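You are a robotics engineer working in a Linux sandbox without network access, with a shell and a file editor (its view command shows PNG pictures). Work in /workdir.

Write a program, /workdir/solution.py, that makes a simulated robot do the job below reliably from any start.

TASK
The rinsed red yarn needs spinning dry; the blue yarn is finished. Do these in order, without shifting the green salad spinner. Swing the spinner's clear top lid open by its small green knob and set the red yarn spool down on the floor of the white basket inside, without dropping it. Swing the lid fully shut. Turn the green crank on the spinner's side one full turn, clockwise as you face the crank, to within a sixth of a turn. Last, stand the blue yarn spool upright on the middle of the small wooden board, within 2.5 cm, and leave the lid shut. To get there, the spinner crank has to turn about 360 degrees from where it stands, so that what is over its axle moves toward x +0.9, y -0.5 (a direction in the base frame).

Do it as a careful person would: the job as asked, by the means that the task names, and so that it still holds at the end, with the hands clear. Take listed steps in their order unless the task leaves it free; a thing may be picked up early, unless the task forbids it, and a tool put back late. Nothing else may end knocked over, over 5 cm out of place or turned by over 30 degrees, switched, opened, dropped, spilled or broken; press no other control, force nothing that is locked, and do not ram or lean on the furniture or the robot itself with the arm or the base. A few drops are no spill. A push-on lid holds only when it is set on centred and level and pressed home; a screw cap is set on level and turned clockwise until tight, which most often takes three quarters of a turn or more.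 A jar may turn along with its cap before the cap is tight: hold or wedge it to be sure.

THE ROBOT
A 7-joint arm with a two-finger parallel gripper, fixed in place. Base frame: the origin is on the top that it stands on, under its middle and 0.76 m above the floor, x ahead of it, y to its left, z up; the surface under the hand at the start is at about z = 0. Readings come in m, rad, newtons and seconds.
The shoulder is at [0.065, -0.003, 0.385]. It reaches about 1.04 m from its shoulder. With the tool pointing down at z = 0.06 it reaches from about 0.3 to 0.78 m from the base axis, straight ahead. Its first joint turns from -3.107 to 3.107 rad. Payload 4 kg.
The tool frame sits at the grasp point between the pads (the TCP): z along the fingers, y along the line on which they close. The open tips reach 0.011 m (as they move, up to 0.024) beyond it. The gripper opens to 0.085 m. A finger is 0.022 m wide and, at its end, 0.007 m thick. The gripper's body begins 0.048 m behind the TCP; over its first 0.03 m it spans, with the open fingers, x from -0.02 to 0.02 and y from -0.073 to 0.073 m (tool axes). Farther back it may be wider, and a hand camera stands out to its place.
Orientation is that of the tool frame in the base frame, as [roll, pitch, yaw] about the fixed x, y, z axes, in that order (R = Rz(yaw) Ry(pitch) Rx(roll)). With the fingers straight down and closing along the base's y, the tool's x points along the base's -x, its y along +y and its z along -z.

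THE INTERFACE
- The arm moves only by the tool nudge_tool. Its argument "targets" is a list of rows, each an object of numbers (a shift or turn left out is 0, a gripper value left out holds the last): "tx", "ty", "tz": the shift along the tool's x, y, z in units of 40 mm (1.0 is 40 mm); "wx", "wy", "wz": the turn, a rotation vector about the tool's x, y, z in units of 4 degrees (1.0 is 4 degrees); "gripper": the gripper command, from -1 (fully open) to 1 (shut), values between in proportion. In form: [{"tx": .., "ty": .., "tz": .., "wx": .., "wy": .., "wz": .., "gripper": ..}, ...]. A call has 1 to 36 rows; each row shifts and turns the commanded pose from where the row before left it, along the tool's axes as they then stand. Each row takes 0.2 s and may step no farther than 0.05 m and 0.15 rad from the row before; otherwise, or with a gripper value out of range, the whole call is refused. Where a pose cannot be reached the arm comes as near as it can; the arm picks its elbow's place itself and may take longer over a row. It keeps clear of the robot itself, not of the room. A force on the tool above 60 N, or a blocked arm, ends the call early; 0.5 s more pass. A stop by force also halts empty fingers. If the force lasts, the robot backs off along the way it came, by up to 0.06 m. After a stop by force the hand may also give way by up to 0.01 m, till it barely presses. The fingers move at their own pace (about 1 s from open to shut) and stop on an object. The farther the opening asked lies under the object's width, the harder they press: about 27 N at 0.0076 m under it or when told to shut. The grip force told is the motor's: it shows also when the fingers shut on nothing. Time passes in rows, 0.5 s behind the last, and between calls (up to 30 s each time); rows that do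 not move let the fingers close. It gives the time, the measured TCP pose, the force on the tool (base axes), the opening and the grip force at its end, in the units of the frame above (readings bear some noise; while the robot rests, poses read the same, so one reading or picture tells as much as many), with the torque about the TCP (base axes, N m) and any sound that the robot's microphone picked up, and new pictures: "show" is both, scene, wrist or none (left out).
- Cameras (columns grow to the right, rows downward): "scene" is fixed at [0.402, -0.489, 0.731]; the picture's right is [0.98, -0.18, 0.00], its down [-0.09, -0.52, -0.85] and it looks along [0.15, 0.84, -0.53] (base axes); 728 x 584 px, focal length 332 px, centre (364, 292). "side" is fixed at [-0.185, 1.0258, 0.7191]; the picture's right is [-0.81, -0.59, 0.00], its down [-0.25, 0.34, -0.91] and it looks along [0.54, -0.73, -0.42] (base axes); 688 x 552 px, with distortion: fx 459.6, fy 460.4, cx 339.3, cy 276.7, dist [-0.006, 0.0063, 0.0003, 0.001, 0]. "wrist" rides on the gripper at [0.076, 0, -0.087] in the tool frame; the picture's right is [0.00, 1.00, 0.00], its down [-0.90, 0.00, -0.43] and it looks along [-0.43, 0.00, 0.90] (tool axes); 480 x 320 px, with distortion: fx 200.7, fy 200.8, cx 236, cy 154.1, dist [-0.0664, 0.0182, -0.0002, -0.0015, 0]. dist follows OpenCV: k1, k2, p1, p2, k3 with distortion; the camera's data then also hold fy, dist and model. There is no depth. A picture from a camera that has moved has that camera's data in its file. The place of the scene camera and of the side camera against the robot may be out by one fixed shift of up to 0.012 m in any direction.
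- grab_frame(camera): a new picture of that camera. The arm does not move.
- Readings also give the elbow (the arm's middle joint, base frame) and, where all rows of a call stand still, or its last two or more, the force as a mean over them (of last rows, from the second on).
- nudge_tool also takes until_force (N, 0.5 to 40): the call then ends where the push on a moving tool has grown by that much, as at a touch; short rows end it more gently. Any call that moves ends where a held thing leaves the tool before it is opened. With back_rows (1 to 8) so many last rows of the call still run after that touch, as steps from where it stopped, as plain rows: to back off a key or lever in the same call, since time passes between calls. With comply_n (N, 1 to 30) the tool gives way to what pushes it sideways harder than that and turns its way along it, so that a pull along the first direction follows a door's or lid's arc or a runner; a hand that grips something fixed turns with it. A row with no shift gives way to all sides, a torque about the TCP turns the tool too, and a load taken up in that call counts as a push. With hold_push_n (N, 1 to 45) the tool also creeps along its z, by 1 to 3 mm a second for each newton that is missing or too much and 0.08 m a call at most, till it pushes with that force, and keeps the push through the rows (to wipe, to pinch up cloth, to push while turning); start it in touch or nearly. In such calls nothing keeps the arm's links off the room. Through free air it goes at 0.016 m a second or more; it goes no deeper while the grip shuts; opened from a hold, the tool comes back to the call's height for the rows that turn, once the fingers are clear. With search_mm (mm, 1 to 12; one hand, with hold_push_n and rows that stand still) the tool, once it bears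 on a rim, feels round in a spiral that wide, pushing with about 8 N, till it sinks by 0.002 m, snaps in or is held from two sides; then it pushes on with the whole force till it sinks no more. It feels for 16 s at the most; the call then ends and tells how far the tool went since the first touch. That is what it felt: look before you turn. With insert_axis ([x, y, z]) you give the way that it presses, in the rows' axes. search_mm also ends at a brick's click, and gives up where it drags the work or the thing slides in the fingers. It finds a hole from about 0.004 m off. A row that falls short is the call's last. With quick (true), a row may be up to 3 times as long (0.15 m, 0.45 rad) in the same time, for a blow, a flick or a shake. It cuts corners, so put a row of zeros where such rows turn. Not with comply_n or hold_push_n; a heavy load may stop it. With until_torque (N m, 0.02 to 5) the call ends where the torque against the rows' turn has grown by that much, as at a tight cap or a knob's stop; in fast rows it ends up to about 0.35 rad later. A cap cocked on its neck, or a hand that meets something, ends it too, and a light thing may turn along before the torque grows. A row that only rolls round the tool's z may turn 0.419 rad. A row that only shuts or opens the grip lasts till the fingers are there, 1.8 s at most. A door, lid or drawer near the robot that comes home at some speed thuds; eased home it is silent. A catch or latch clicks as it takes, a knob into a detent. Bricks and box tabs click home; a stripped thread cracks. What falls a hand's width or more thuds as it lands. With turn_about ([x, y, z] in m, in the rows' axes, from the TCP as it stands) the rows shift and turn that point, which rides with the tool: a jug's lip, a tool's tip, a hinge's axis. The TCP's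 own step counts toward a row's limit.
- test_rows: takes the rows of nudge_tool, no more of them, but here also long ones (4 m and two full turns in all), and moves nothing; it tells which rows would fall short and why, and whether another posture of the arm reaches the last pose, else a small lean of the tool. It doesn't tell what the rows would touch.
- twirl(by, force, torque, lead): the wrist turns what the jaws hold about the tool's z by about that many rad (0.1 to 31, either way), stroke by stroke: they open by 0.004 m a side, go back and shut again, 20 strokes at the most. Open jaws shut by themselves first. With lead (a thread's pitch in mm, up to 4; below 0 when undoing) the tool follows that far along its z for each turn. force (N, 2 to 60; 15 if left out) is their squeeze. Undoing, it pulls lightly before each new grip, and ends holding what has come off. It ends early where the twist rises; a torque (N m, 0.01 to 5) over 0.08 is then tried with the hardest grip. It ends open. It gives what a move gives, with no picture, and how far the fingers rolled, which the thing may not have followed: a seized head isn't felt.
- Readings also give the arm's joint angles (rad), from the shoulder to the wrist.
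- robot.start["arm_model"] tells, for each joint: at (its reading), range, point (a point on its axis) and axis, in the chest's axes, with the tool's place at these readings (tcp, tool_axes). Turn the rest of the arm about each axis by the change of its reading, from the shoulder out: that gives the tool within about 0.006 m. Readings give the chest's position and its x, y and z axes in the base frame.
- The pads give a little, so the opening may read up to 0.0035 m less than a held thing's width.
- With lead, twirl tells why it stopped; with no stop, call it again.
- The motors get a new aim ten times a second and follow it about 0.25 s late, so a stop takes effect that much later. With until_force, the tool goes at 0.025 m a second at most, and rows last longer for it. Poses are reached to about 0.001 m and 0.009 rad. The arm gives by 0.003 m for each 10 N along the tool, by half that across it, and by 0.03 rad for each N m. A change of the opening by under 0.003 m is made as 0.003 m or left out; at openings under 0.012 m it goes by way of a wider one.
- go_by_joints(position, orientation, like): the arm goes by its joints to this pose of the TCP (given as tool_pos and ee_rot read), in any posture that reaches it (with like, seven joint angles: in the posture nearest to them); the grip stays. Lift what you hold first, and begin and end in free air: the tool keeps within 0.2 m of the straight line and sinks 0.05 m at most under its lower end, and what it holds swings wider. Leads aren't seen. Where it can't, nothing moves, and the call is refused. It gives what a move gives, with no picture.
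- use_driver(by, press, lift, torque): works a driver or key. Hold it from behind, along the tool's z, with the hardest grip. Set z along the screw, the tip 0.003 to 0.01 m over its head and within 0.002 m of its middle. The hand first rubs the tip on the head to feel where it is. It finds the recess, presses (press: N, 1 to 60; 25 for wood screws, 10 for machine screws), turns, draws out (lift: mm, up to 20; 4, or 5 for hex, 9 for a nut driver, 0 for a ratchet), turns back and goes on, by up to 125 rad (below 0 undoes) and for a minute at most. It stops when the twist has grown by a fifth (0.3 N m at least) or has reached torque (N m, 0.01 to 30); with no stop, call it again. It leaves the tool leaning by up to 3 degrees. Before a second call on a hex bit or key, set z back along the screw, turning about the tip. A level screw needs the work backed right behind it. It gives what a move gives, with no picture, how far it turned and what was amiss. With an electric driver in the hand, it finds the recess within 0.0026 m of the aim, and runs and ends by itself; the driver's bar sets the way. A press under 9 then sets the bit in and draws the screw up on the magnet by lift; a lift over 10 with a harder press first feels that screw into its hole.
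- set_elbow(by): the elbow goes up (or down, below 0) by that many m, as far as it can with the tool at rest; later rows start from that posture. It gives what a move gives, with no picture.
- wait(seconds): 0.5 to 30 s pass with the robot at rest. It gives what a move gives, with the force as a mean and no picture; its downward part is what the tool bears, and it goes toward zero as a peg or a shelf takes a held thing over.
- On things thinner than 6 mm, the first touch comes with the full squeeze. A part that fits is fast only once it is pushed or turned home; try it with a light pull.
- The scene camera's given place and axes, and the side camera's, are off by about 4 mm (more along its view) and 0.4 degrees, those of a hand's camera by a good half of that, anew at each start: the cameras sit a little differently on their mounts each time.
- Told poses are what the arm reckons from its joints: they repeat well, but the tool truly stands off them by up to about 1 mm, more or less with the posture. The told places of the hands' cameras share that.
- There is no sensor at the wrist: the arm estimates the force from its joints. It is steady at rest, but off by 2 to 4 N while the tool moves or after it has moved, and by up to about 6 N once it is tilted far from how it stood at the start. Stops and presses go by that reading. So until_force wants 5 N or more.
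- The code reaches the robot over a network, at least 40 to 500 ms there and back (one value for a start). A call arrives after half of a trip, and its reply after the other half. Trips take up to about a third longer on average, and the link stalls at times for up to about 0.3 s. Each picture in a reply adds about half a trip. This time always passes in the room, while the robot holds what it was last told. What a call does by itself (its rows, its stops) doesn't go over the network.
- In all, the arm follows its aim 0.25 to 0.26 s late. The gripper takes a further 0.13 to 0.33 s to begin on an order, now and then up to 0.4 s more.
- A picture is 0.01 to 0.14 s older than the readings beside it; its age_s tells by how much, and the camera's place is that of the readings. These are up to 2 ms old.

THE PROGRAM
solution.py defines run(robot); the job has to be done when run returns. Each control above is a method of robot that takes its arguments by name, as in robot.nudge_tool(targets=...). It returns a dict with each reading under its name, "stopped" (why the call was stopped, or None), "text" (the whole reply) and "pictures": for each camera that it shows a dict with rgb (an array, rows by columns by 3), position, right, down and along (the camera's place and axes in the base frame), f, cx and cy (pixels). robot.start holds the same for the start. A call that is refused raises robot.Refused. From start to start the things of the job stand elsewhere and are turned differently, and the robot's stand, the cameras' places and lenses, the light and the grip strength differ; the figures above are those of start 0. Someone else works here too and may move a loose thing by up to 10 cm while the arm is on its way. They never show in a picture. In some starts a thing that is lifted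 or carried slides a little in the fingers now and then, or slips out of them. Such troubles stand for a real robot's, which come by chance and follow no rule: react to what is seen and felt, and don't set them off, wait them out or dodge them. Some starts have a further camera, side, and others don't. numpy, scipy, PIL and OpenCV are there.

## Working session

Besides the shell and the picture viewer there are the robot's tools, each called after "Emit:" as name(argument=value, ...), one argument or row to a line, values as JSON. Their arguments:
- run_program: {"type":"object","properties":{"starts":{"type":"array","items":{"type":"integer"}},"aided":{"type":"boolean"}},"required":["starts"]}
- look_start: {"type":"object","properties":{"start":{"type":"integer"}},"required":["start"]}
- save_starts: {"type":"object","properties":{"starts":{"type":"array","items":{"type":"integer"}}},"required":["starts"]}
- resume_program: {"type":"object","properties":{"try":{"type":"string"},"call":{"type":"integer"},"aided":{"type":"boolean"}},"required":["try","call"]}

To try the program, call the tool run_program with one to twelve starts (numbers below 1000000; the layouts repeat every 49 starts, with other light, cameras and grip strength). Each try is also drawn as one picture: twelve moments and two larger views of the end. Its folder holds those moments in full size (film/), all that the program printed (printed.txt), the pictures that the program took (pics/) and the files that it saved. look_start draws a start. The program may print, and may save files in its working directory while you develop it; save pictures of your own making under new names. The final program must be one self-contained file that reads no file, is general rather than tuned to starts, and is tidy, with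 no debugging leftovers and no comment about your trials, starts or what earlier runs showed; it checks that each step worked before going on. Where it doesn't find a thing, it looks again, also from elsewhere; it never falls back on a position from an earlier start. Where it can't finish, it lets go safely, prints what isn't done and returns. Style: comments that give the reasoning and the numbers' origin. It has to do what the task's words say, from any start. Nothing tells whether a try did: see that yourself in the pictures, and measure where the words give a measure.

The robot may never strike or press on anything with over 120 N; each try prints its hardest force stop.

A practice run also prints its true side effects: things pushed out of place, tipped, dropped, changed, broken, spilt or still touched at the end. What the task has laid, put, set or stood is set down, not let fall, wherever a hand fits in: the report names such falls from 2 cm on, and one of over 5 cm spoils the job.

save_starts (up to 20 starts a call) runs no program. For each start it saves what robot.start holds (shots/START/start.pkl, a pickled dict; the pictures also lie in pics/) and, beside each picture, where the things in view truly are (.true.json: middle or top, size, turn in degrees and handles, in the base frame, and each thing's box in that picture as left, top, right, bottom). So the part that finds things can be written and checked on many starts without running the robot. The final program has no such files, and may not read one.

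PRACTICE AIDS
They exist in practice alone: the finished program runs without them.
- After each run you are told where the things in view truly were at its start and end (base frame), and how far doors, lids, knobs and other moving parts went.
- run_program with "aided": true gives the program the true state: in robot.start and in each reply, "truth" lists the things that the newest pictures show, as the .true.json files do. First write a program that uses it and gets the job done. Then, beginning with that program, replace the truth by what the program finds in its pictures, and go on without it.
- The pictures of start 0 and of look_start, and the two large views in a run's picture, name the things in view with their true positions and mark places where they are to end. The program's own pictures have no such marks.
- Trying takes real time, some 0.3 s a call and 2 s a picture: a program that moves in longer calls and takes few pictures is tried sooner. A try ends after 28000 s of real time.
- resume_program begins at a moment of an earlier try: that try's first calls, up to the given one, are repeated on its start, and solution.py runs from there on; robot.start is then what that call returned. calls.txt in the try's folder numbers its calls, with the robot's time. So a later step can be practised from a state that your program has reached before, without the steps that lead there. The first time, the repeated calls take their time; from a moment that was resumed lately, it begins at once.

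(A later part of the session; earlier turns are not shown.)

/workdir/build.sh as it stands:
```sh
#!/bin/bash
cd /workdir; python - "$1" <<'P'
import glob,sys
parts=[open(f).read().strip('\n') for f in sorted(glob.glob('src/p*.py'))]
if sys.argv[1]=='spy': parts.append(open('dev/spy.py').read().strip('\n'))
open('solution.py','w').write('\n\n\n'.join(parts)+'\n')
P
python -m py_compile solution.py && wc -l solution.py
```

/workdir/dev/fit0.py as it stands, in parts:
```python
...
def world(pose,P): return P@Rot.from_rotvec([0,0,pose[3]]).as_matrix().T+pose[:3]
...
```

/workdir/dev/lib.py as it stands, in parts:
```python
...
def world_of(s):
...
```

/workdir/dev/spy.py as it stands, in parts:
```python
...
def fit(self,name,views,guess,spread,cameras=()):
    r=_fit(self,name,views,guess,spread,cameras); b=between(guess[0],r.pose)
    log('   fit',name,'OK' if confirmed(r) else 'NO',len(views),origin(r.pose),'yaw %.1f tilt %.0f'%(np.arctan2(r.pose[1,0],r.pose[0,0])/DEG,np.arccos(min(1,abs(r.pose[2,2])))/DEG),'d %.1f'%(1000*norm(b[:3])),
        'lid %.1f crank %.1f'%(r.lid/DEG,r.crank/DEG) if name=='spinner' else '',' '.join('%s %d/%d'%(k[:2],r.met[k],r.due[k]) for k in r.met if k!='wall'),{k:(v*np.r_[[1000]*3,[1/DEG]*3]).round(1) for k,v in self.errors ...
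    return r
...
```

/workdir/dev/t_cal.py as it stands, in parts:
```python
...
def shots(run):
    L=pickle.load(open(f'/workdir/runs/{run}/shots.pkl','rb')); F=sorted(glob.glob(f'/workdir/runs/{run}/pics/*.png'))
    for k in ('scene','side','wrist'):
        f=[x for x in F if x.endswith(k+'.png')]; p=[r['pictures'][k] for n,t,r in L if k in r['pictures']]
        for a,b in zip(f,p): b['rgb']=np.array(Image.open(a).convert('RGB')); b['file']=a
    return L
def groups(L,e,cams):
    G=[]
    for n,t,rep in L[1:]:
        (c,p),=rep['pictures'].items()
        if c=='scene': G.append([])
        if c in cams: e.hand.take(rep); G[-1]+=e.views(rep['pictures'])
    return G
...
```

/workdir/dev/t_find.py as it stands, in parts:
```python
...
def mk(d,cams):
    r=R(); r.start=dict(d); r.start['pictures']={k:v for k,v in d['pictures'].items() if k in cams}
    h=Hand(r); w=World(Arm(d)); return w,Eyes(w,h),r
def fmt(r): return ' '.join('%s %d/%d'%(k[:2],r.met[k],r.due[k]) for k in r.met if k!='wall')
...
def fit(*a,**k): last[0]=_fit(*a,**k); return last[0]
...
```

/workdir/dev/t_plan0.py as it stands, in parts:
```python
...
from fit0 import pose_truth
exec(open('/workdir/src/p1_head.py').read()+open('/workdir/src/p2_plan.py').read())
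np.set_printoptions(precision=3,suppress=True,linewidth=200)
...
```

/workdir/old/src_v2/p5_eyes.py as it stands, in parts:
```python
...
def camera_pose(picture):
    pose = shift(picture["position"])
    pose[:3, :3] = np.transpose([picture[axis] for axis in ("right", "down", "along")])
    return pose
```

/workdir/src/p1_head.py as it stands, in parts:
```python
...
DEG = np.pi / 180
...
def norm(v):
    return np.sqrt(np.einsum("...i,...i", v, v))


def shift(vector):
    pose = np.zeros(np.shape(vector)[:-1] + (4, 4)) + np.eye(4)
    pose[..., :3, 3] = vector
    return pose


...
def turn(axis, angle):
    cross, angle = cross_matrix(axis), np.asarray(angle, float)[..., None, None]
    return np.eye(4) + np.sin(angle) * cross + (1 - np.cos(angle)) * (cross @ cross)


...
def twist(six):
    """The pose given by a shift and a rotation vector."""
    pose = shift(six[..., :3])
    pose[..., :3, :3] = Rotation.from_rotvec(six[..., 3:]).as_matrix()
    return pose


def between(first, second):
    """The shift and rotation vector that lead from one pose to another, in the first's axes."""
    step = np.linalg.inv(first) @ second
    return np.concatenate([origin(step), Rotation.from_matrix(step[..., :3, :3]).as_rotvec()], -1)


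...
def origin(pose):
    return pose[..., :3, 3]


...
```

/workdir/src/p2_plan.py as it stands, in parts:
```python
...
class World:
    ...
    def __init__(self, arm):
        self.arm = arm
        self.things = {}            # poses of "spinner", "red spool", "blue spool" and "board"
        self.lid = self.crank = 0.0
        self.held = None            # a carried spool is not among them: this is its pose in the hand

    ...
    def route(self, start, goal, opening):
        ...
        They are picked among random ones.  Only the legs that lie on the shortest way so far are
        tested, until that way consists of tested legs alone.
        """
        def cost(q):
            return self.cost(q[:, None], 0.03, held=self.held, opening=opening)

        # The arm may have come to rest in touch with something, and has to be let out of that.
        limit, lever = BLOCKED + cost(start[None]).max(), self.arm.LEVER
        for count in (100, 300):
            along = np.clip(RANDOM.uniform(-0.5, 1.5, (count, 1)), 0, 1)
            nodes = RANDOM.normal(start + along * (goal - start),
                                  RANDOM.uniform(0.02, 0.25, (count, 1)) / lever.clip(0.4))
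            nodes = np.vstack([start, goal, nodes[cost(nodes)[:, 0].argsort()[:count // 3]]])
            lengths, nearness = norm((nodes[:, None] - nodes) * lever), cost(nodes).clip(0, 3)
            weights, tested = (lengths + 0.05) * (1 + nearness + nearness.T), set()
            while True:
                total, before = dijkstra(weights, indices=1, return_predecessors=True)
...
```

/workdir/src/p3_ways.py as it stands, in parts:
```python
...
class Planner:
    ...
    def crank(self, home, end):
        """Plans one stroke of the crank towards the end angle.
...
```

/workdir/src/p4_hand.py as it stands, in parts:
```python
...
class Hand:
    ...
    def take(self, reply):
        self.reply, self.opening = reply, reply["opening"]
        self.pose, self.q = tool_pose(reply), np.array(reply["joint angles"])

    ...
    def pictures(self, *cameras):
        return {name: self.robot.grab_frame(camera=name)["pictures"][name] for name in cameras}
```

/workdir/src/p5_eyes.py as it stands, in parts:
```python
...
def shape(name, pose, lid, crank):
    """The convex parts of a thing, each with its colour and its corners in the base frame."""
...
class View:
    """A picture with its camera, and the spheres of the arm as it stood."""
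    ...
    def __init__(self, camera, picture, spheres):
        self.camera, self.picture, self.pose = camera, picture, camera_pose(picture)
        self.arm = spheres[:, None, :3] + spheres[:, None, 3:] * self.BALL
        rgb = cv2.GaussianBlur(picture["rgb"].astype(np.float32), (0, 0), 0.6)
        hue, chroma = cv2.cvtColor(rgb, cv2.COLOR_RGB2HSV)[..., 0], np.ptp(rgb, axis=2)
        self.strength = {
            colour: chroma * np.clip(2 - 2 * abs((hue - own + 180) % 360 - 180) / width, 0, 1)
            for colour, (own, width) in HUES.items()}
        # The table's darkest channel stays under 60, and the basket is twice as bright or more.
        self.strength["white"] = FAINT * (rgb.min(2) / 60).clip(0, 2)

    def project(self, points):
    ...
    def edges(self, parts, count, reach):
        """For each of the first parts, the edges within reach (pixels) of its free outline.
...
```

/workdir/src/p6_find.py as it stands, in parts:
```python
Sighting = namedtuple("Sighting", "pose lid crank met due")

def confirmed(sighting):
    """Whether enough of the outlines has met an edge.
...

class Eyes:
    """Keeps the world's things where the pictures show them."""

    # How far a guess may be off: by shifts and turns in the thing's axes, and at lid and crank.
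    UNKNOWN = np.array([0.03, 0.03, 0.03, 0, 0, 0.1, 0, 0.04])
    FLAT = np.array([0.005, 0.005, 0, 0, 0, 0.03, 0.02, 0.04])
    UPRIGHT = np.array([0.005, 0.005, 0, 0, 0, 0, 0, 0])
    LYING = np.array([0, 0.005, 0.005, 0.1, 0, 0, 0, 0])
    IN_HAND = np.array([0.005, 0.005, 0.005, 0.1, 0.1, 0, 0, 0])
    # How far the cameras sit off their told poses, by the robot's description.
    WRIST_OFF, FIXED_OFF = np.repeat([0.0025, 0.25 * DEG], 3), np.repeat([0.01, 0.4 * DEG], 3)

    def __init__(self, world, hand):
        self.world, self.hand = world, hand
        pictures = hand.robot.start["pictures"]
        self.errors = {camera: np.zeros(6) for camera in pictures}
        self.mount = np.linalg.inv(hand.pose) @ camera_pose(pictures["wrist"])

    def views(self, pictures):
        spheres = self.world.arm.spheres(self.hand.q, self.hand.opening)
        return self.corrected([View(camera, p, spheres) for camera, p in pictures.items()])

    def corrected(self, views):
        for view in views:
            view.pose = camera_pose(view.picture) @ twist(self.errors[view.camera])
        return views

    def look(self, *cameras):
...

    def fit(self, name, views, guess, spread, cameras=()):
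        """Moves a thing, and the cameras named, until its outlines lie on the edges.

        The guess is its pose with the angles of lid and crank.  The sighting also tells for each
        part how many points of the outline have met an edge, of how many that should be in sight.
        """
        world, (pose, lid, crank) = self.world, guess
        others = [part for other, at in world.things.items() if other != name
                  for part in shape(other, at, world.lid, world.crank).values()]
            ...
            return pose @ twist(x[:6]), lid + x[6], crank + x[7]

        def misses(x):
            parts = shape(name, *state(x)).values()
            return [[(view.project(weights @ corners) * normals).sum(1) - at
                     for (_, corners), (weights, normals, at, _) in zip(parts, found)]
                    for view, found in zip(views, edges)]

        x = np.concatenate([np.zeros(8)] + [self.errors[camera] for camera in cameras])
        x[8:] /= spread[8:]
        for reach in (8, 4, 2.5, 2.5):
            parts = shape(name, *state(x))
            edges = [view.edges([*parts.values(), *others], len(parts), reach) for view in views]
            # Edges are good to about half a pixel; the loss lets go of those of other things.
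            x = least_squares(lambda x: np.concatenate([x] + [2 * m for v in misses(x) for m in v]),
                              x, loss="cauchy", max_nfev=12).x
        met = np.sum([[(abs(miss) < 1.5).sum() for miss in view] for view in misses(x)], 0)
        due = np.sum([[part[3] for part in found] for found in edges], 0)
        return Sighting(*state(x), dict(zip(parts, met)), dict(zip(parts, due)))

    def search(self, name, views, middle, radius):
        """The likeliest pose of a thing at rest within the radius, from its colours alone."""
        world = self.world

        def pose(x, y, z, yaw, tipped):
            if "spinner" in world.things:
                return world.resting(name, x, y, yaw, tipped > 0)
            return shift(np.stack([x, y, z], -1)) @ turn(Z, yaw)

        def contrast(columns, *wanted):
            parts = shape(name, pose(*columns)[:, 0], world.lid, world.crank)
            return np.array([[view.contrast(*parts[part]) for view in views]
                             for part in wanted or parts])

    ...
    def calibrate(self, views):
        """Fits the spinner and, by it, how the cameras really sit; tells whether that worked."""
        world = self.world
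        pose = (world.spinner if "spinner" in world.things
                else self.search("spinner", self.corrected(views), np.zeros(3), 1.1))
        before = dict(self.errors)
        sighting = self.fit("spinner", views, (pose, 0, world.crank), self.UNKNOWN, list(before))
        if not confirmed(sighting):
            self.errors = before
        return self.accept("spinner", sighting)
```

View /tmp/crop.png

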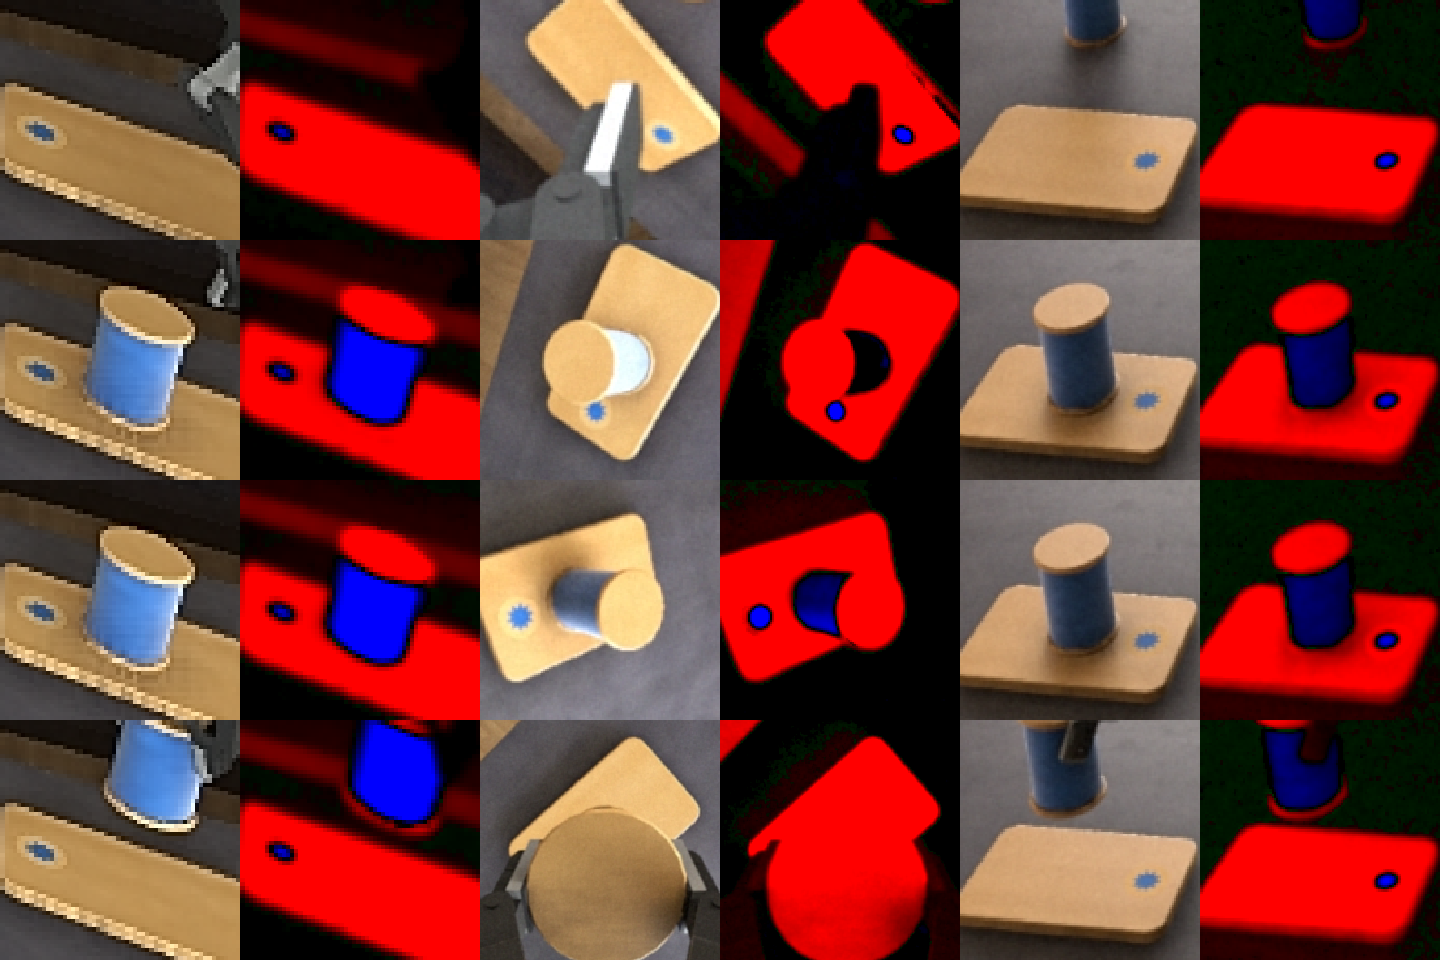

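```bash
cd /workdir/dev; grep "fit spinner.*scene" ../runs/017_start16/log.txt | cut -c1-400; cat t_find.py | head -30; cat > t_view.py <<'E'
from t_cal import *
run=sys.argv[1]; L=shots(run); cams=['scene','wrist','side']; w,e,r=mk(L[0][2],cams); G=groups(L[:16],e,cams); V=[]
for g in G[:5]: V+=g; e.calibrate(V)
print({k:(v*U).round(1) for k,v in e.errors.items()})
w.things['board']=shift([.891,.035,w.table])@turn(Z,132*DEG); w.things['blue spool']=shift([.886,.036,w.table+.057]); out=[]
for n in (242,):
    for m,t,rep in L:
        if n<m<=n+3:
            e.hand.take(rep); v=e.views(rep['pictures'])[0]
            for name,sp in (('board',Eyes.FLAT),('blue spool',Eyes.UPRIGHT)):
                s=e.fit(name,[v],(w.things[name],0,0),sp); print(v.camera,name,origin(s.pose),fmt(s))
            im=cv2.resize(v.picture['rgb'],None,fx=8,fy=8,interpolation=cv2.INTER_NEAREST)
            for name in ('board','blue spool'):
                for col,c in shape(name,w.things[name],0,0).values():
                    cv2.polylines(im,[cv2.convexHull((v.project(c)*8+3.5).astype(np.int32))],True,(255,0,0),1)
            c=(v.project(origin(w.things['blue spool'])[None])[0]*8).astype(int); out.append(np.pad(im,[(400,400),(400,400),(0,0)])[c[1]+100:c[1]+700,c[0]+150:c[0]+650])
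Image.fromarray(np.hstack(out)).save('/tmp/crop.png')
E
python t_view.py 017_start16
```

```text
   fit spinner OK 3 [0.5349 0.1672 0.0041] yaw 131.0 tilt 0 d 14.3 lid 0.0 crank -0.4 bo 78/84 hi 52/83 ge 40/56 kn 43/44 ha 57/58 {'scene': array([ 2.3,  8.9, 14.5,  0.3,  0.1, -0.1]), 'wrist': array([-0.3, -0.4, -0.9, -0.9,  1.2, -0.2]), 'side': array([ -5.3,  18.2, -15. ,   0.6,   0.5,   0.9])}
   fit spinner OK 6 [ 0.5309  0.1591 -0.0017] yaw 130.9 tilt 0 d 10.7 lid 0.0 crank -0.6 bo 146/159 hi 119/184 ge 66/97 kn 97/98 ha 99/99 {'scene': array([ 0.6, 16.8,  7.9,  0.3,  0.1, -0.1]), 'wrist': array([ 0.6, -2.9, -1. , -0.6,  0.3,  0. ]), 'side': array([-8.3, 22.7, -5.3,  0.8,  0.6,  0.9])}
   fit spinner OK 9 [ 0.5277  0.1599 -0.001 ] yaw 131.8 tilt 0 d 3.4 lid 0.0 crank -1.1 bo 215/235 hi 189/282 ge 92/137 kn 149/151 ha 140/140 {'scene': array([ 8.6, 16.9,  3.6,  0.3, -0.7, -0.4]), 'wrist': array([ 0.9, -1. , -1.9, -0.1,  0.2, -0.6]), 'side': array([ 8.8, 22.3, -5.5,  0.8, -0.3,  0.5])}
   fit spinner OK 12 [ 0.5276  0.1601 -0.001 ] yaw 131.5 tilt 0 d 0.3 lid 0.0 crank -1.3 bo 295/326 hi 277/398 ge 132/205 kn 185/188 ha 197/199 {'scene': array([ 4.6, 16.5,  5.3,  0.2, -0.4, -0.3]), 'wrist': array([-1.5, -0.4, -2.2,  0.1,  0.6, -0.4]), 'side': array([ 4.6, 22.4, -5.2,  0.8, -0. ,  0.6])}
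   fit spinner OK 15 [ 0.5274  0.1598 -0.0008] yaw 131.6 tilt 0 d 0.5 lid 0.0 crank -1.4 bo 359/402 hi 327/492 ge 175/275 kn 242/247 ha 271/273 {'scene': array([ 5.2, 16.3,  4.8,  0.2, -0.5, -0.4]), 'wrist': array([-1.5,  0.5, -2.1,  0.2,  0.5, -0.4]), 'side': array([ 5.2, 22. , -4.9,  0.8, -0.1,  0.6])}
from lib import *
class R: pass
def mk(d,cams):
    r=R(); r.start=dict(d); r.start['pictures']={k:v for k,v in d['pictures'].items() if k in cams}
    h=Hand(r); w=World(Arm(d)); return w,Eyes(w,h),r
def fmt(r): return ' '.join('%s %d/%d'%(k[:2],r.met[k],r.due[k]) for k in r.met if k!='wall')
last=[None]; _fit=Eyes.fit
def fit(*a,**k): last[0]=_fit(*a,**k); return last[0]
Eyes.fit=fit
if __name__=='__main__':
  cams=sys.argv[1].split(',')
  for s in map(int,sys.argv[2:]):
    d,true=world_of(s); w,e,r=mk(d,cams); V=e.views(r.start['pictures']); out=[]; t0=time.time()
    for n in ('spinner','board','red spool','blue spool'):
        ok=e.calibrate(V) if n=='spinner' else e.find(n,V)
        b=between(true.things[n],last[0].pose)
        ya=(b[5]/DEG+90)%180-90 if n=='board' else b[5]/DEG if n=='spinner' else np.arccos(min(1,last[0].pose[2,2]))/DEG
        bad=norm(b[:3])>.035 or abs(ya)>8
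        out.append('%s%s %2.0fmm %2.0f° %s'%({(1,1):'!!!FALSE ',(1,0):'',(0,1):'(lost) ',(0,0):'(MISSED) '}[int(ok),int(bad)],n[:3],1000*norm(b[:3]),ya,fmt(last[0]) if bad or not ok else ''))
        if 'spinner' not in w.things: break
    print(s,'%.0fs'%(time.time()-t0),' | '.join(out),flush=True)
{'scene': array([ 5.2, 16.3,  4.8,  0.2, -0.5, -0.4]), 'wrist': array([-1.5,  0.5, -2.1,  0.2,  0.5, -0.4]), 'side': array([ 5.2, 22. , -4.9,  0.8, -0.1,  0.6])}
scene board [ 0.893  0.039 -0.001] bo 53/53
scene blue spool [0.892 0.043 0.056] to 19/19 fo 0/0 ya 16/18
wrist board [ 0.891  0.033 -0.001] bo 64/64
wrist blue spool [0.887 0.033 0.056] to 31/32 fo 0/0 ya 13/25
side board [ 0.891  0.025 -0.001] bo 69/71
side blue spool [0.885 0.025 0.056] to 30/30 fo 0/0 ya 10/31
```

View /tmp/crop.png

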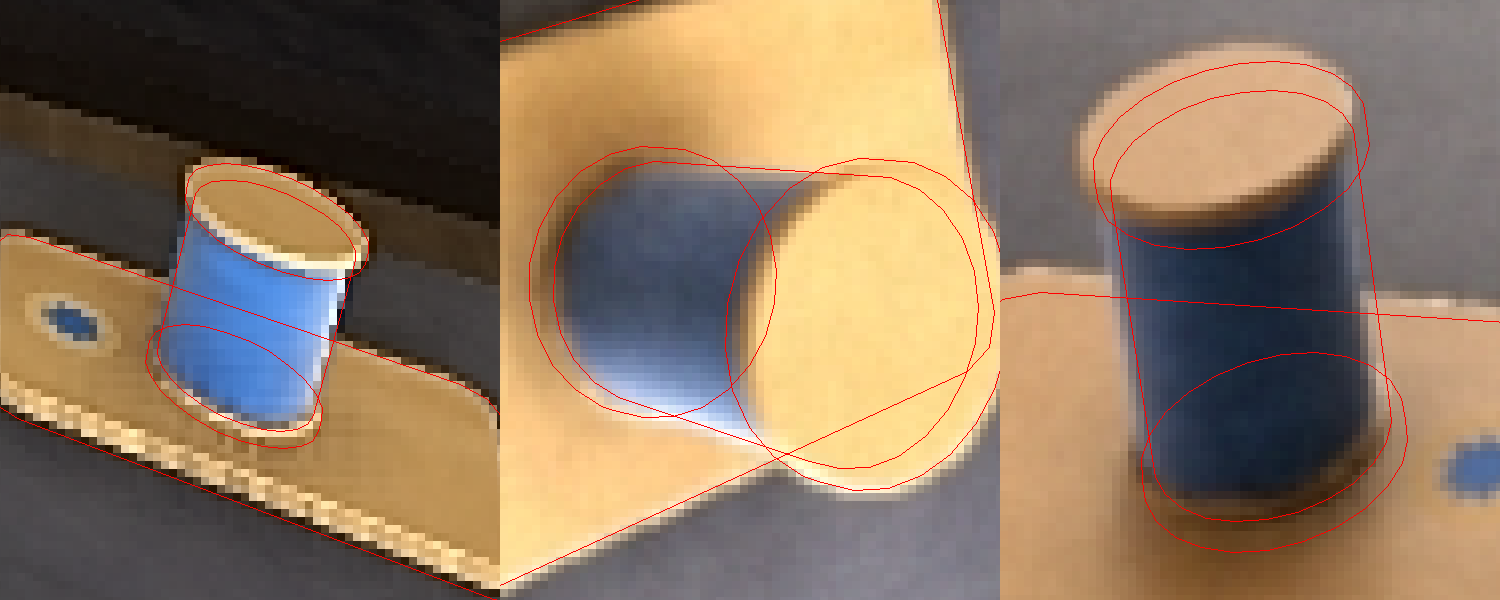

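```bash
cd /workdir; cp src/p6_find.py old/p6_v3.py; python - <<'E'
p='src/p6_find.py'; s=open(p).read()
def rep(a,b):
    global s
    assert s.count(a)==1,a; s=s.replace(a,b)
rep('"pose lid crank met due"','"pose lid crank errors met due"')
rep('''np.repeat([0.01, 0.4 * DEG], 3)
''','''np.repeat([0.01, 0.4 * DEG], 3)
    # The spinner calibrates the fixed cameras only near itself; elsewhere their aim may be 3 px off.
    FIXED_AIM = np.array([0, 0, 0, 0.3, 0.3, 0]) * DEG
''')
rep('''        return self.corrected([View(camera, p, spheres) for camera, p in pictures.items()])

    def corrected(self, views):
        for view in views:
            view.pose = camera_pose(view.picture) @ twist(self.errors[view.camera])
        return views
''','''        return [View(camera, picture, spheres) for camera, picture in pictures.items()]
''')
a=s.index("    def fit("); b=s.index("        def misses(x):")
s=s[:a]+'''    def fit(self, name, views, guess, spread, calibrating=False):
        """Moves a thing and the cameras until the thing's outlines lie on the edges.

        The guess is its pose with the angles of lid and crank.  The sighting also tells for each
        part how many points of the outline have met an edge, of how many that should be in sight.
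        """
        world, (pose, lid, crank) = self.world, guess
        others = [part for other, at in world.things.items() if other != name
                  for part in shape(other, at, world.lid, world.crank).values()]
        wrist, fixed = ((self.WRIST_OFF, self.FIXED_OFF) if calibrating
                        else (np.zeros(6), self.FIXED_AIM * (name != "spinner")))
        spread = np.concatenate([spread] + [wrist if c == "wrist" else fixed for c in self.errors])
        first = np.concatenate([np.zeros(8), *self.errors.values()])
        likeliest, scales = first * (not calibrating), np.diag(spread)[:, spread > 0]

        def state(x):
            x = likeliest + scales @ x
            errors = dict(zip(self.errors, x[8:].reshape(-1, 6)))
            correct(views, errors)
            return pose @ twist(x[:6]), lid + x[6], crank + x[7], errors

'''+s[b:]
rep('''            parts = shape(name, *state(x)).values()
''','''            parts = shape(name, *state(x)[:3]).values()
''')
rep('''        x = np.concatenate([np.zeros(8)] + [self.errors[camera] for camera in cameras])
        x[8:] /= spread[8:]
''','''        def residuals(x):
            # Edges are good to about half a pixel; Cauchy's loss lets go of those of other things.
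            miss = np.concatenate([miss for view in misses(x) for miss in view]) / 0.5
            return np.r_[x, np.sign(miss) * np.sqrt(np.log1p(miss ** 2))]

        x = np.linalg.pinv(scales) @ (first - likeliest)
''')
rep('''            parts = shape(name, *state(x))
''','''            parts = shape(name, *state(x)[:3])
''')
rep('''            # Edges are good to about half a pixel; the loss lets go of those of other things.
            x = least_squares(lambda x: np.concatenate([x] + [2 * m for v in misses(x) for m in v]),
                              x, loss="cauchy", max_nfev=12).x
''','''            x = least_squares(residuals, x, max_nfev=12).x
''')
rep('''        world = self.world

        def pose(x, y, z''','''        world = self.world
        correct(views, self.errors)

        def pose(x, y, z''')
rep('self.search("spinner", self.corrected(views), np.zeros(3), 1.1)','self.search("spinner", views, np.zeros(3), 1.1)')
rep('''        before = dict(self.errors)
        sighting = self.fit("spinner", views, (pose, 0, world.crank), self.UNKNOWN, list(before))
        if not confirmed(sighting):
            self.errors = before
''','''        sighting = self.fit("spinner", views, (pose, 0, world.crank), self.UNKNOWN, True)
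        if confirmed(sighting):
            self.errors = sighting.errors
''')
rep('''class Eyes:''','''def correct(views, errors):
    """Puts each view's camera off its told pose by that camera's shift and rotation vector."""
    for view in views:
        view.pose = view.told @ twist(errors[view.camera])


class Eyes:''')
open(p,'w').write(s)
p='src/p5_eyes.py'; s=open(p).read()
rep('''        self.camera, self.picture, self.pose = camera, picture, camera_pose(picture)
''','''        self.camera, self.picture = camera, picture
        self.told = self.pose = camera_pose(picture)
''')
open(p,'w').write(s)
p='dev/spy.py'; s=open(p).read()
s=s.replace("cameras=()):","cameras=False):").replace("self.errors.items()","r.errors.items()")
open(p,'w').write(s)
E
cd dev; cat > t_loose.py <<'E'
import sys,re
import lib
if 'old' in sys.argv[1]: exec(open('/workdir/old/p6_v3.py').read(),lib.__dict__)
from t_cal import *
cams=['scene','wrist']+([] if 'two' in sys.argv[1] else ['side'])
for run in sys.argv[2:]:
    s=int(run.split('start')[1]); L=shots(run); _,true=world_of(s); w,e,r=mk(L[0][2],cams); G=groups(L,e,cams); tags=[t for n,t,rep in L[1:] if 'scene' in rep['pictures']]
    V=[]
    for g,t in zip(G,tags):
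        if t=='survey' and len(V)<5*len(cams): V+=g; e.calibrate(V)
    out=['cal',(between(true.spinner,w.spinner)*U)[[0,1,2,5]].round(1)]
    log=open(f'/workdir/runs/{run}/log.txt').read()
    end={n:np.array(re.findall(r'fit %s OK \d+ \[(.*?)\]'%n,log)[-1].split(),float) for n in ('red spool','blue spool')}
    for n in ('board','red spool','blue spool'): w.things[n]=true.things[n]
    put={'red spool':0,'blue spool':0}
    for g,t in zip(G,tags):
        if hasattr(e,'corrected'): e.corrected(g)
        n='red spool' if t.startswith('load_red') else 'blue spool' if t.startswith('stand_blue') else None
        if n is None: continue
        m=n
        if 'put' in t:
            put[n]=1; w.things.pop(n,0)
            if n=='red spool': continue
            m='board'
        elif put[n]: put[n]+=1; w.things[n]=shift(end[n]) if s!=16 or n[0]=='r' else shift([.886,.036,.056])
        if put[n]>3: continue
        ref=w.things[m].copy(); ref[2,3]+=0 if put[n] and m==n else w.table-true.table
        sg=e.fit(m,g,(shift([.003,-.003,0])@ref,92*DEG*(n[0]=='r'),0),Eyes.FLAT if m=='board' else Eyes.UPRIGHT)
        out.append('%s%s%s %.1f %s|'%('' if confirmed(sg) else 'NO ',m[:3],'+' if put[n]>1 else '',1000*norm(origin(sg.pose)-origin(ref)),'' if confirmed(sg) else fmt(sg)))
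    print(run,*out,flush=True)
E
R="016_start1 016_start10 016_start2 016_start23 016_start31 017_start11 017_start16 017_start27 017_start32 017_start6 017_start9 013_start4 013_start5 013_start7 013_start8"
time (python t_loose.py old $R > /tmp/a.txt 2>&1 & python t_loose.py new $R > /tmp/b.txt 2>&1; wait); cat /tmp/a.txt; echo; cat /tmp/b.txt
```

```text
Still running in the background as job /tmp/bash_jobs.1000/9cb99dc3ee05 (pid 5910).
```

```bash
cat /tmp/a.txt; echo; cat /tmp/b.txt; top -bn1 | head -12; env | grep -i thread
```

```text
016_start1 cal [1.6 0.8 0.4 0.1] red 2.9 | red 2.7 | red+ 0.0 | blu 1.2 | blu 2.2 | boa 5.6 | blu+ 0.7 | blu+ 0.2 |
016_start10 cal [ 0.3 -1.8 -0.2  0.1] red 1.3 | red 1.4 | red+ 0.1 | blu 1.6 | blu 1.5 | boa 2.1 | blu+ 0.2 |
016_start2 cal [ 0.3 -0.1 -1.5  0.4] red 0.6 | red 0.7 | red+ 0.0 | blu 1.4 | blu 0.5 | NO boa 1.3 bo 77/187| NO blu+ 2.1 to 37/70 fo 0/0 ya 35/70| blu+ 0.1 |
016_start23 cal [-0.6 -2.  -0.2 -0.1] red 1.3 | red 1.7 | red+ 0.0 | NO blu 2.4 to 74/83 fo 14/15 ya 11/59| blu 2.7 | blu 1.7 | boa 5.3 | boa 5.3 | NO blu+ 2.2 to 49/78 fo 0/0 ya 23/68| NO blu+ 0.2 to 56/79 fo 0/0 ya 28/76|
016_start31 cal [-0.4  1.2 -0.8 -0. ] red 0.8 | red 1.2 | red+ 0.1 | blu 0.5 | blu 0.9 | boa 1.9 | blu+ 0.2 |
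017_start11 cal [-0.8  0.3 -0.2 -0.1] red 2.1 | red 1.2 | NO red+ 0.1 to 107/107 fo 0/12 ya 10/47| red+ 0.0 | blu 1.4 | blu 1.2 | boa 1.4 | blu+ 0.2 |

016_start1 cal [1.6 0.8 0.4 0. ] red 3.1 | red 2.8 | red+ 0.1 | blu 1.8 | blu 2.6 | boa 1.2 | blu+ 8.4 | blu+ 10.0 |
016_start10 cal [ 0.3 -1.8 -0.2  0.1] red 1.2 | red 1.4 | red+ 0.1 | blu 1.2 | blu 1.5 | boa 1.5 | blu+ 0.5 |
016_start2 cal [ 0.6  0.2 -1.3  0.3] red 0.8 | red 0.3 | red+ 0.4 | blu 1.2 | blu 0.6 | boa 1.2 | blu+ 2.6 | blu+ 0.5 |
016_start23 cal [-0.7 -2.  -0.2 -0.1] red 1.6 | red 1.8 | red+ 0.1 | blu 2.6 | blu 3.0 | blu 1.8 | boa 2.7 | boa 2.2 | blu+ 7.2 | blu+ 5.3 |
016_start31 cal [-0.3  1.2 -0.8  0.1] red 0.8 | red 1.4 | red+ 0.1 | blu 1.7 | blu 1.1 | boa 1.9 | blu+ 1.1 |
017_start11 cal [-0.8  0.3 -0.2 -0.1] red 2.2 | red 1.3 | NO red+ 0.1 to 107/107 fo 0/9 ya 10/47| red+ 0.1 | blu 2.4 | blu 1.3 | boa 1.6 | blu+ 3.6 |
017_start16 cal [-0.9  1.2 -0.8  0.1] red 1.9 | red 1.2 | NO red+ 0.9 to 90/99 fo 0/10 ya 9/42| red+ 0.3 | blu 1.0 | blu 1.6 | blu 3.6 | blu 0.3 | blu 0.4 | boa 1.5 | blu+ 1.3 | blu+ 3.2 |
017_start27 cal [-1.1 -1.6 -0.5  0.1] red 1.3 | red 1.1 | red+ 0.2 | blu 0.5 | blu 1.4 | boa 1.4 | blu+ 1.3 |
017_start32 cal [-1.8 -0.  -1.   0.1] red 1.4 | red 1.5 | red+ 0.0 | blu 1.8 | blu 1.4 | boa 1.6 | blu+ 4.8 | blu+ 4.7 |
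017_start6 cal [-1.6 -1.2 -0.1 -0.2] red 1.0 | red 0.6 | NO red+ 0.7 to 94/99 fo 0/8 ya 5/45| red+ 0.1 | blu 0.2 | blu 0.9 | boa 0.9 | blu+ 0.6 |
017_start9 cal [ 0.4 -0.3 -0.6  0. ] red 0.8 | red 0.8 | NO red+ 0.2 to 99/102 fo 10/23 ya 13/59| red+ 0.4 | blu 0.9 | blu 0.4 | boa 1.2 | blu+ 2.2 |
013_start4 cal [ 1.1  0.2 -0.8 -0.2] red 0.8 | red 1.0 | NO red+ 0.6 to 94/101 fo 0/14 ya 8/43| red+ 0.7 | blu 0.9 | blu 1.3 | boa 1.2 | blu+ 0.1 |
013_start5 cal [-1.6  1.2 -1.1  0. ] red 1.8 | red 1.8 | NO red+ 0.8 to 78/92 fo 0/5 ya 2/26| red+ 0.1 | blu 1.6 | blu 1.8 | boa 1.5 | blu+ 0.9 |
013_start7 cal [-0.7 -0.2  1.4 -0.2] red 0.9 | red 1.1 | red+ 0.4 | blu 1.8 | blu 1.6 | boa 1.1 | blu+ 1.5 |
013_start8 cal [-0.4  0.2 -2.7  0.1] red 0.6 | red 1.4 | red+ 0.3 | blu 0.9 | blu 2.3 | boa 1.4 | blu+ 0.2 |
top - 17:25:24 up  8:06,  0 users,  load average: 1.31, 2.03, 1.35
Tasks: 80 total, 1 running, 79 sleep, 0 d-sleep, 0 stopped, 0 zombie
%Cpu(s):  0.0 us,  2.4 sy,  0.0 ni, 92.7 id,  0.0 wa,  0.0 hi,  0.0 si,  4.9 st 
MiB Mem :   3984.7 total,   3471.4 free,    359.1 used,    376.3 buff/cache     
MiB Swap:      0.0 total,      0.0 free,      0.0 used.   3625.6 avail Mem 

  PID USER      PR  NI    VIRT    RES    SHR S  %CPU  %MEM     TIME+ COMMAND
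    1 root      10 -10   65936  13500   9960 S   0.0   0.3   1:10.09 process_a+
    2 root      20   0       0      0      0 S   0.0   0.0   0:00.00 kthreadd
    3 root      20   0       0      0      0 S   0.0   0.0   0:00.00 pool_work+
    4 root       0 -20       0      0      0 I   0.0   0.0   0:00.00 kworker/R+
    5 root       0 -20       0      0      0 I   0.0   0.0   0:00.00 kworker/R+
```

```bash
cd /workdir/dev; cat /tmp/bash_jobs.1000/9cb99dc3ee05/stderr | tail -5; R="016_start1 016_start10 016_start2 016_start23 016_start31 017_start11 017_start27 017_start32 017_start9 013_start4 013_start5 013_start7 013_start8"
(for r in $R; do python t_loose.py newtwo $r; done > /tmp/c.txt 2>&1 &  timeout 560 python t_find.py scene,wrist $(seq 0 35) > /tmp/d.txt 2>&1; wait); cat /tmp/c.txt /tmp/d.txt | cut -c1-250
```

```text
real	10m5.999s
user	12m59.685s
sys	0m52.356s
016_start1 cal [1.6 0.8 0.4 0.1] red 3.1 | red 2.8 | red+ 0.1 | blu 1.9 | blu 2.6 | boa 1.2 | blu+ 8.5 | blu+ 10.0 |
016_start10 cal [ 0.3 -1.8 -0.2  0.1] red 1.3 | red 1.4 | red+ 0.1 | blu 1.3 | blu 1.5 | boa 1.5 | blu+ 0.5 |
016_start2 cal [ 0.5  0.2 -1.4  0.3] red 0.8 | red 0.3 | red+ 0.4 | blu 1.2 | blu 0.6 | boa 1.2 | blu+ 2.5 | blu+ 0.4 |
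016_start23 cal [-0.6 -2.  -0.2 -0.1] red 1.6 | red 1.8 | red+ 0.1 | blu 2.6 | blu 3.0 | blu 1.7 | boa 2.8 | boa 2.3 | blu+ 7.3 | blu+ 5.5 |
016_start31 cal [-0.3  1.1 -0.8  0. ] red 1.0 | red 1.5 | red+ 0.3 | blu 1.6 | blu 1.2 | boa 2.0 | blu+ 1.0 |
017_start11 cal [-0.8  0.4 -0.2  0.1] red 2.2 | red 1.3 | red+ 0.3 | red+ 0.0 | blu 2.3 | blu 1.3 | boa 1.4 | blu+ 3.8 |
017_start27 cal [-1.  -1.5 -0.5  0.1] red 1.3 | red 1.1 | red+ 0.2 | blu 0.6 | blu 1.4 | boa 1.5 | blu+ 1.0 |
017_start32 cal [-1.8 -0.  -1.   0.1] red 1.4 | red 1.5 | red+ 0.0 | blu 1.7 | blu 1.4 | boa 1.6 | blu+ 4.8 | blu+ 4.6 |
017_start9 cal [ 0.4 -0.3 -0.7  0.1] red 0.6 | red 0.6 | red+ 0.5 | red+ 0.4 | blu 0.8 | blu 0.5 | boa 1.1 | blu+ 2.1 |
013_start4 cal [ 1.1  0.2 -1.  -0.2] red 0.9 | red 1.0 | NO red+ 0.6 to 76/84 fo 0/2 ya 0/13| red+ 0.7 | blu 0.9 | blu 1.3 | boa 1.1 | blu+ 0.1 |
013_start5 cal [-1.6  1.1 -1.3  0. ] red 1.8 | red 1.9 | red+ 0.8 | red+ 0.1 | blu 1.7 | blu 1.8 | boa 1.6 | blu+ 0.9 |
013_start7 cal [-0.7 -0.2  1.3 -0.2] red 0.9 | red 1.1 | red+ 0.4 | blu 1.8 | blu 1.6 | boa 1.0 | blu+ 1.4 |
013_start8 cal [-0.5  0.2 -2.8  0.1] red 0.7 | red 1.4 | red+ 0.4 | blu 0.9 | blu 2.4 | boa 1.4 | blu+ 0.3 |
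0 9s spi 11mm -0°  | boa  9mm  0°  | red 10mm  0°  | (lost) blu 422mm 90° to 9/21 fo 1/1 ya 0/42
1 10s spi  7mm -0°  | boa 10mm  0°  | red  9mm  0°  | blu  9mm  0° 
2 7s spi  6mm -0°  | boa  6mm  0°  | red  6mm  0°  | blu  5mm  0° 
3 10s spi  3mm -0°  | boa  3mm  0°  | red  2mm  0°  | blu  3mm  0° 
4 7s spi  2mm -0°  | boa  4mm -1°  | red  3mm  0°  | blu  3mm  0° 
5 10s spi  7mm -0°  | boa  8mm  1°  | red  8mm  0°  | blu  7mm  0° 
6 8s spi 23mm  0°  | boa 18mm  0°  | red 26mm  0°  | blu 17mm  0° 
7 9s spi  3mm -1°  | boa  3mm -1°  | red  3mm  0°  | blu  3mm  0° 
8 8s spi  6mm  0°  | boa 14mm -2°  | red  6mm  0°  | blu 10mm  0° 
9 9s spi  7mm  0°  | boa  3mm  0°  | red  6mm  0°  | blu  4mm  0° 
10 9s spi  4mm  0°  | boa  3mm  1°  | red  3mm  0°  | blu  4mm  0° 
11 10s spi  4mm  0°  | boa  6mm  1°  | red  4mm  0°  | blu  8mm  0° 
12 8s spi  4mm -0°  | boa 10mm  1°  | red  4mm  0°  | blu  8mm  0° 
13 9s spi  1mm -0°  | boa  5mm -1°  | red  3mm  0°  | blu  3mm  0° 
14 8s spi 10mm  0°  | boa  6mm  1°  | red 14mm  0°  | blu  7mm  0° 
15 8s spi  4mm  0°  | boa  7mm -0°  | red  8mm  0°  | blu 11mm  0° 
16 8s spi  5mm -0°  | boa 13mm -0°  | red  8mm  0°  | blu  5mm  0° 
17 8s spi  3mm -0°  | boa  2mm  1°  | red  4mm  0°  | blu  2mm  0° 
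18 10s spi 10mm -0°  | boa 23mm  1°  | (MISSED) red 17mm  0° to 7/7 fo 0/0 ya 7/7 | blu 15mm  0° 
19 9s spi  7mm -0°  | boa  6mm  0°  | red  8mm  0°  | blu  7mm  0° 
20 9s spi  3mm -0°  | boa  5mm  0°  | red  3mm  0°  | (lost) blu 579mm 90° to 3/36 fo 0/8 ya 1/47
21 8s spi  4mm -1°  | boa  8mm  3°  | red  4mm  0°  | blu  4mm  0° 
22 7s spi  3mm  0°  | boa  6mm  0°  | red  4mm  0°  | blu  5mm  0° 
23 8s spi  2mm -0°  | boa  1mm  0°  | red  3mm  0°  | blu  1mm  0° 
24 9s spi  3mm -0°  | boa  3mm -0°  | red  3mm  0°  | blu  5mm  0° 
25 7s spi  6mm -0°  | boa  5mm  0°  | red  5mm  0°  | blu  3mm  0° 
26 7s spi  5mm  0°  | (lost) boa 21mm 20° bo 37/108 | (MISSED) red  6mm  0° to 9/31 fo 0/0 ya 26/27 | blu  3mm  0° 
27 8s spi  4mm -0°  | boa  8mm  1°  | red  5mm  0°  | blu  9mm  0° 
28 8s spi  3mm -0°  | boa  6mm -1°  | red  4mm  0°  | blu  6mm  0° 
29 8s spi  0mm  0°  | boa  6mm  0°  | red  5mm  0°  | (lost) blu 421mm 90° to 1/16 fo 1/3 ya 2/43
30 8s spi  8mm  0°  | boa 10mm  0°  | red  9mm  0°  | blu 10mm  0° 
31 8s spi  4mm  0°  | boa  5mm  0°  | red  5mm  0°  | (lost) blu 307mm  0° to 31/31 fo 1/1 ya 0/35
32 8s spi  4mm  0°  | boa  7mm  0°  | red  6mm  0°  | blu  6mm  0° 
33 8s spi  5mm -0°  | boa  5mm -0°  | red  6mm  0°  | blu  5mm  0° 
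34 8s spi  8mm  0°  | (lost) boa 255mm  3° bo 28/89 | red  7mm  0°  | blu  8mm  0° 
35 8s spi  6mm  0°  | boa  8mm  1°  | red  7mm  0°  | blu  7mm  0° 
```

```bash
cd /workdir; python - <<'E'
p='src/p2_plan.py'; s=open(p).read()
s=s.replace("for count in (100, 300):","for count in (100, 300, 600):").replace("# a carried spool is not among them: this is its pose in the hand","# the pose in the hand of a spool that is being carried")
open(p,'w').write(s)
p='src/p6_find.py'; s=open(p).read()
s=s.replace("# The spinner calibrates the fixed cameras only near itself; elsewhere their aim may be 3 px off.","# The spinner calibrates the fixed cameras only near itself; elsewhere they may be 3 px off.")
open(p,'w').write(s)
E
awk 'length>100{print FILENAME": "FNR": "$0}' src/*.py; ./build.sh spy; python -c "
print([k+49*m for k,m in zip([12,13,14,15,17,18,19,20,21,22,24,16],[1,3,7,20,55,130,400,1111,2500,7000,15000,19000])])"
```

```text
1407 solution.py
[61, 160, 357, 995, 2712, 6388, 19619, 54459, 122521, 343022, 735024, 931016]
```

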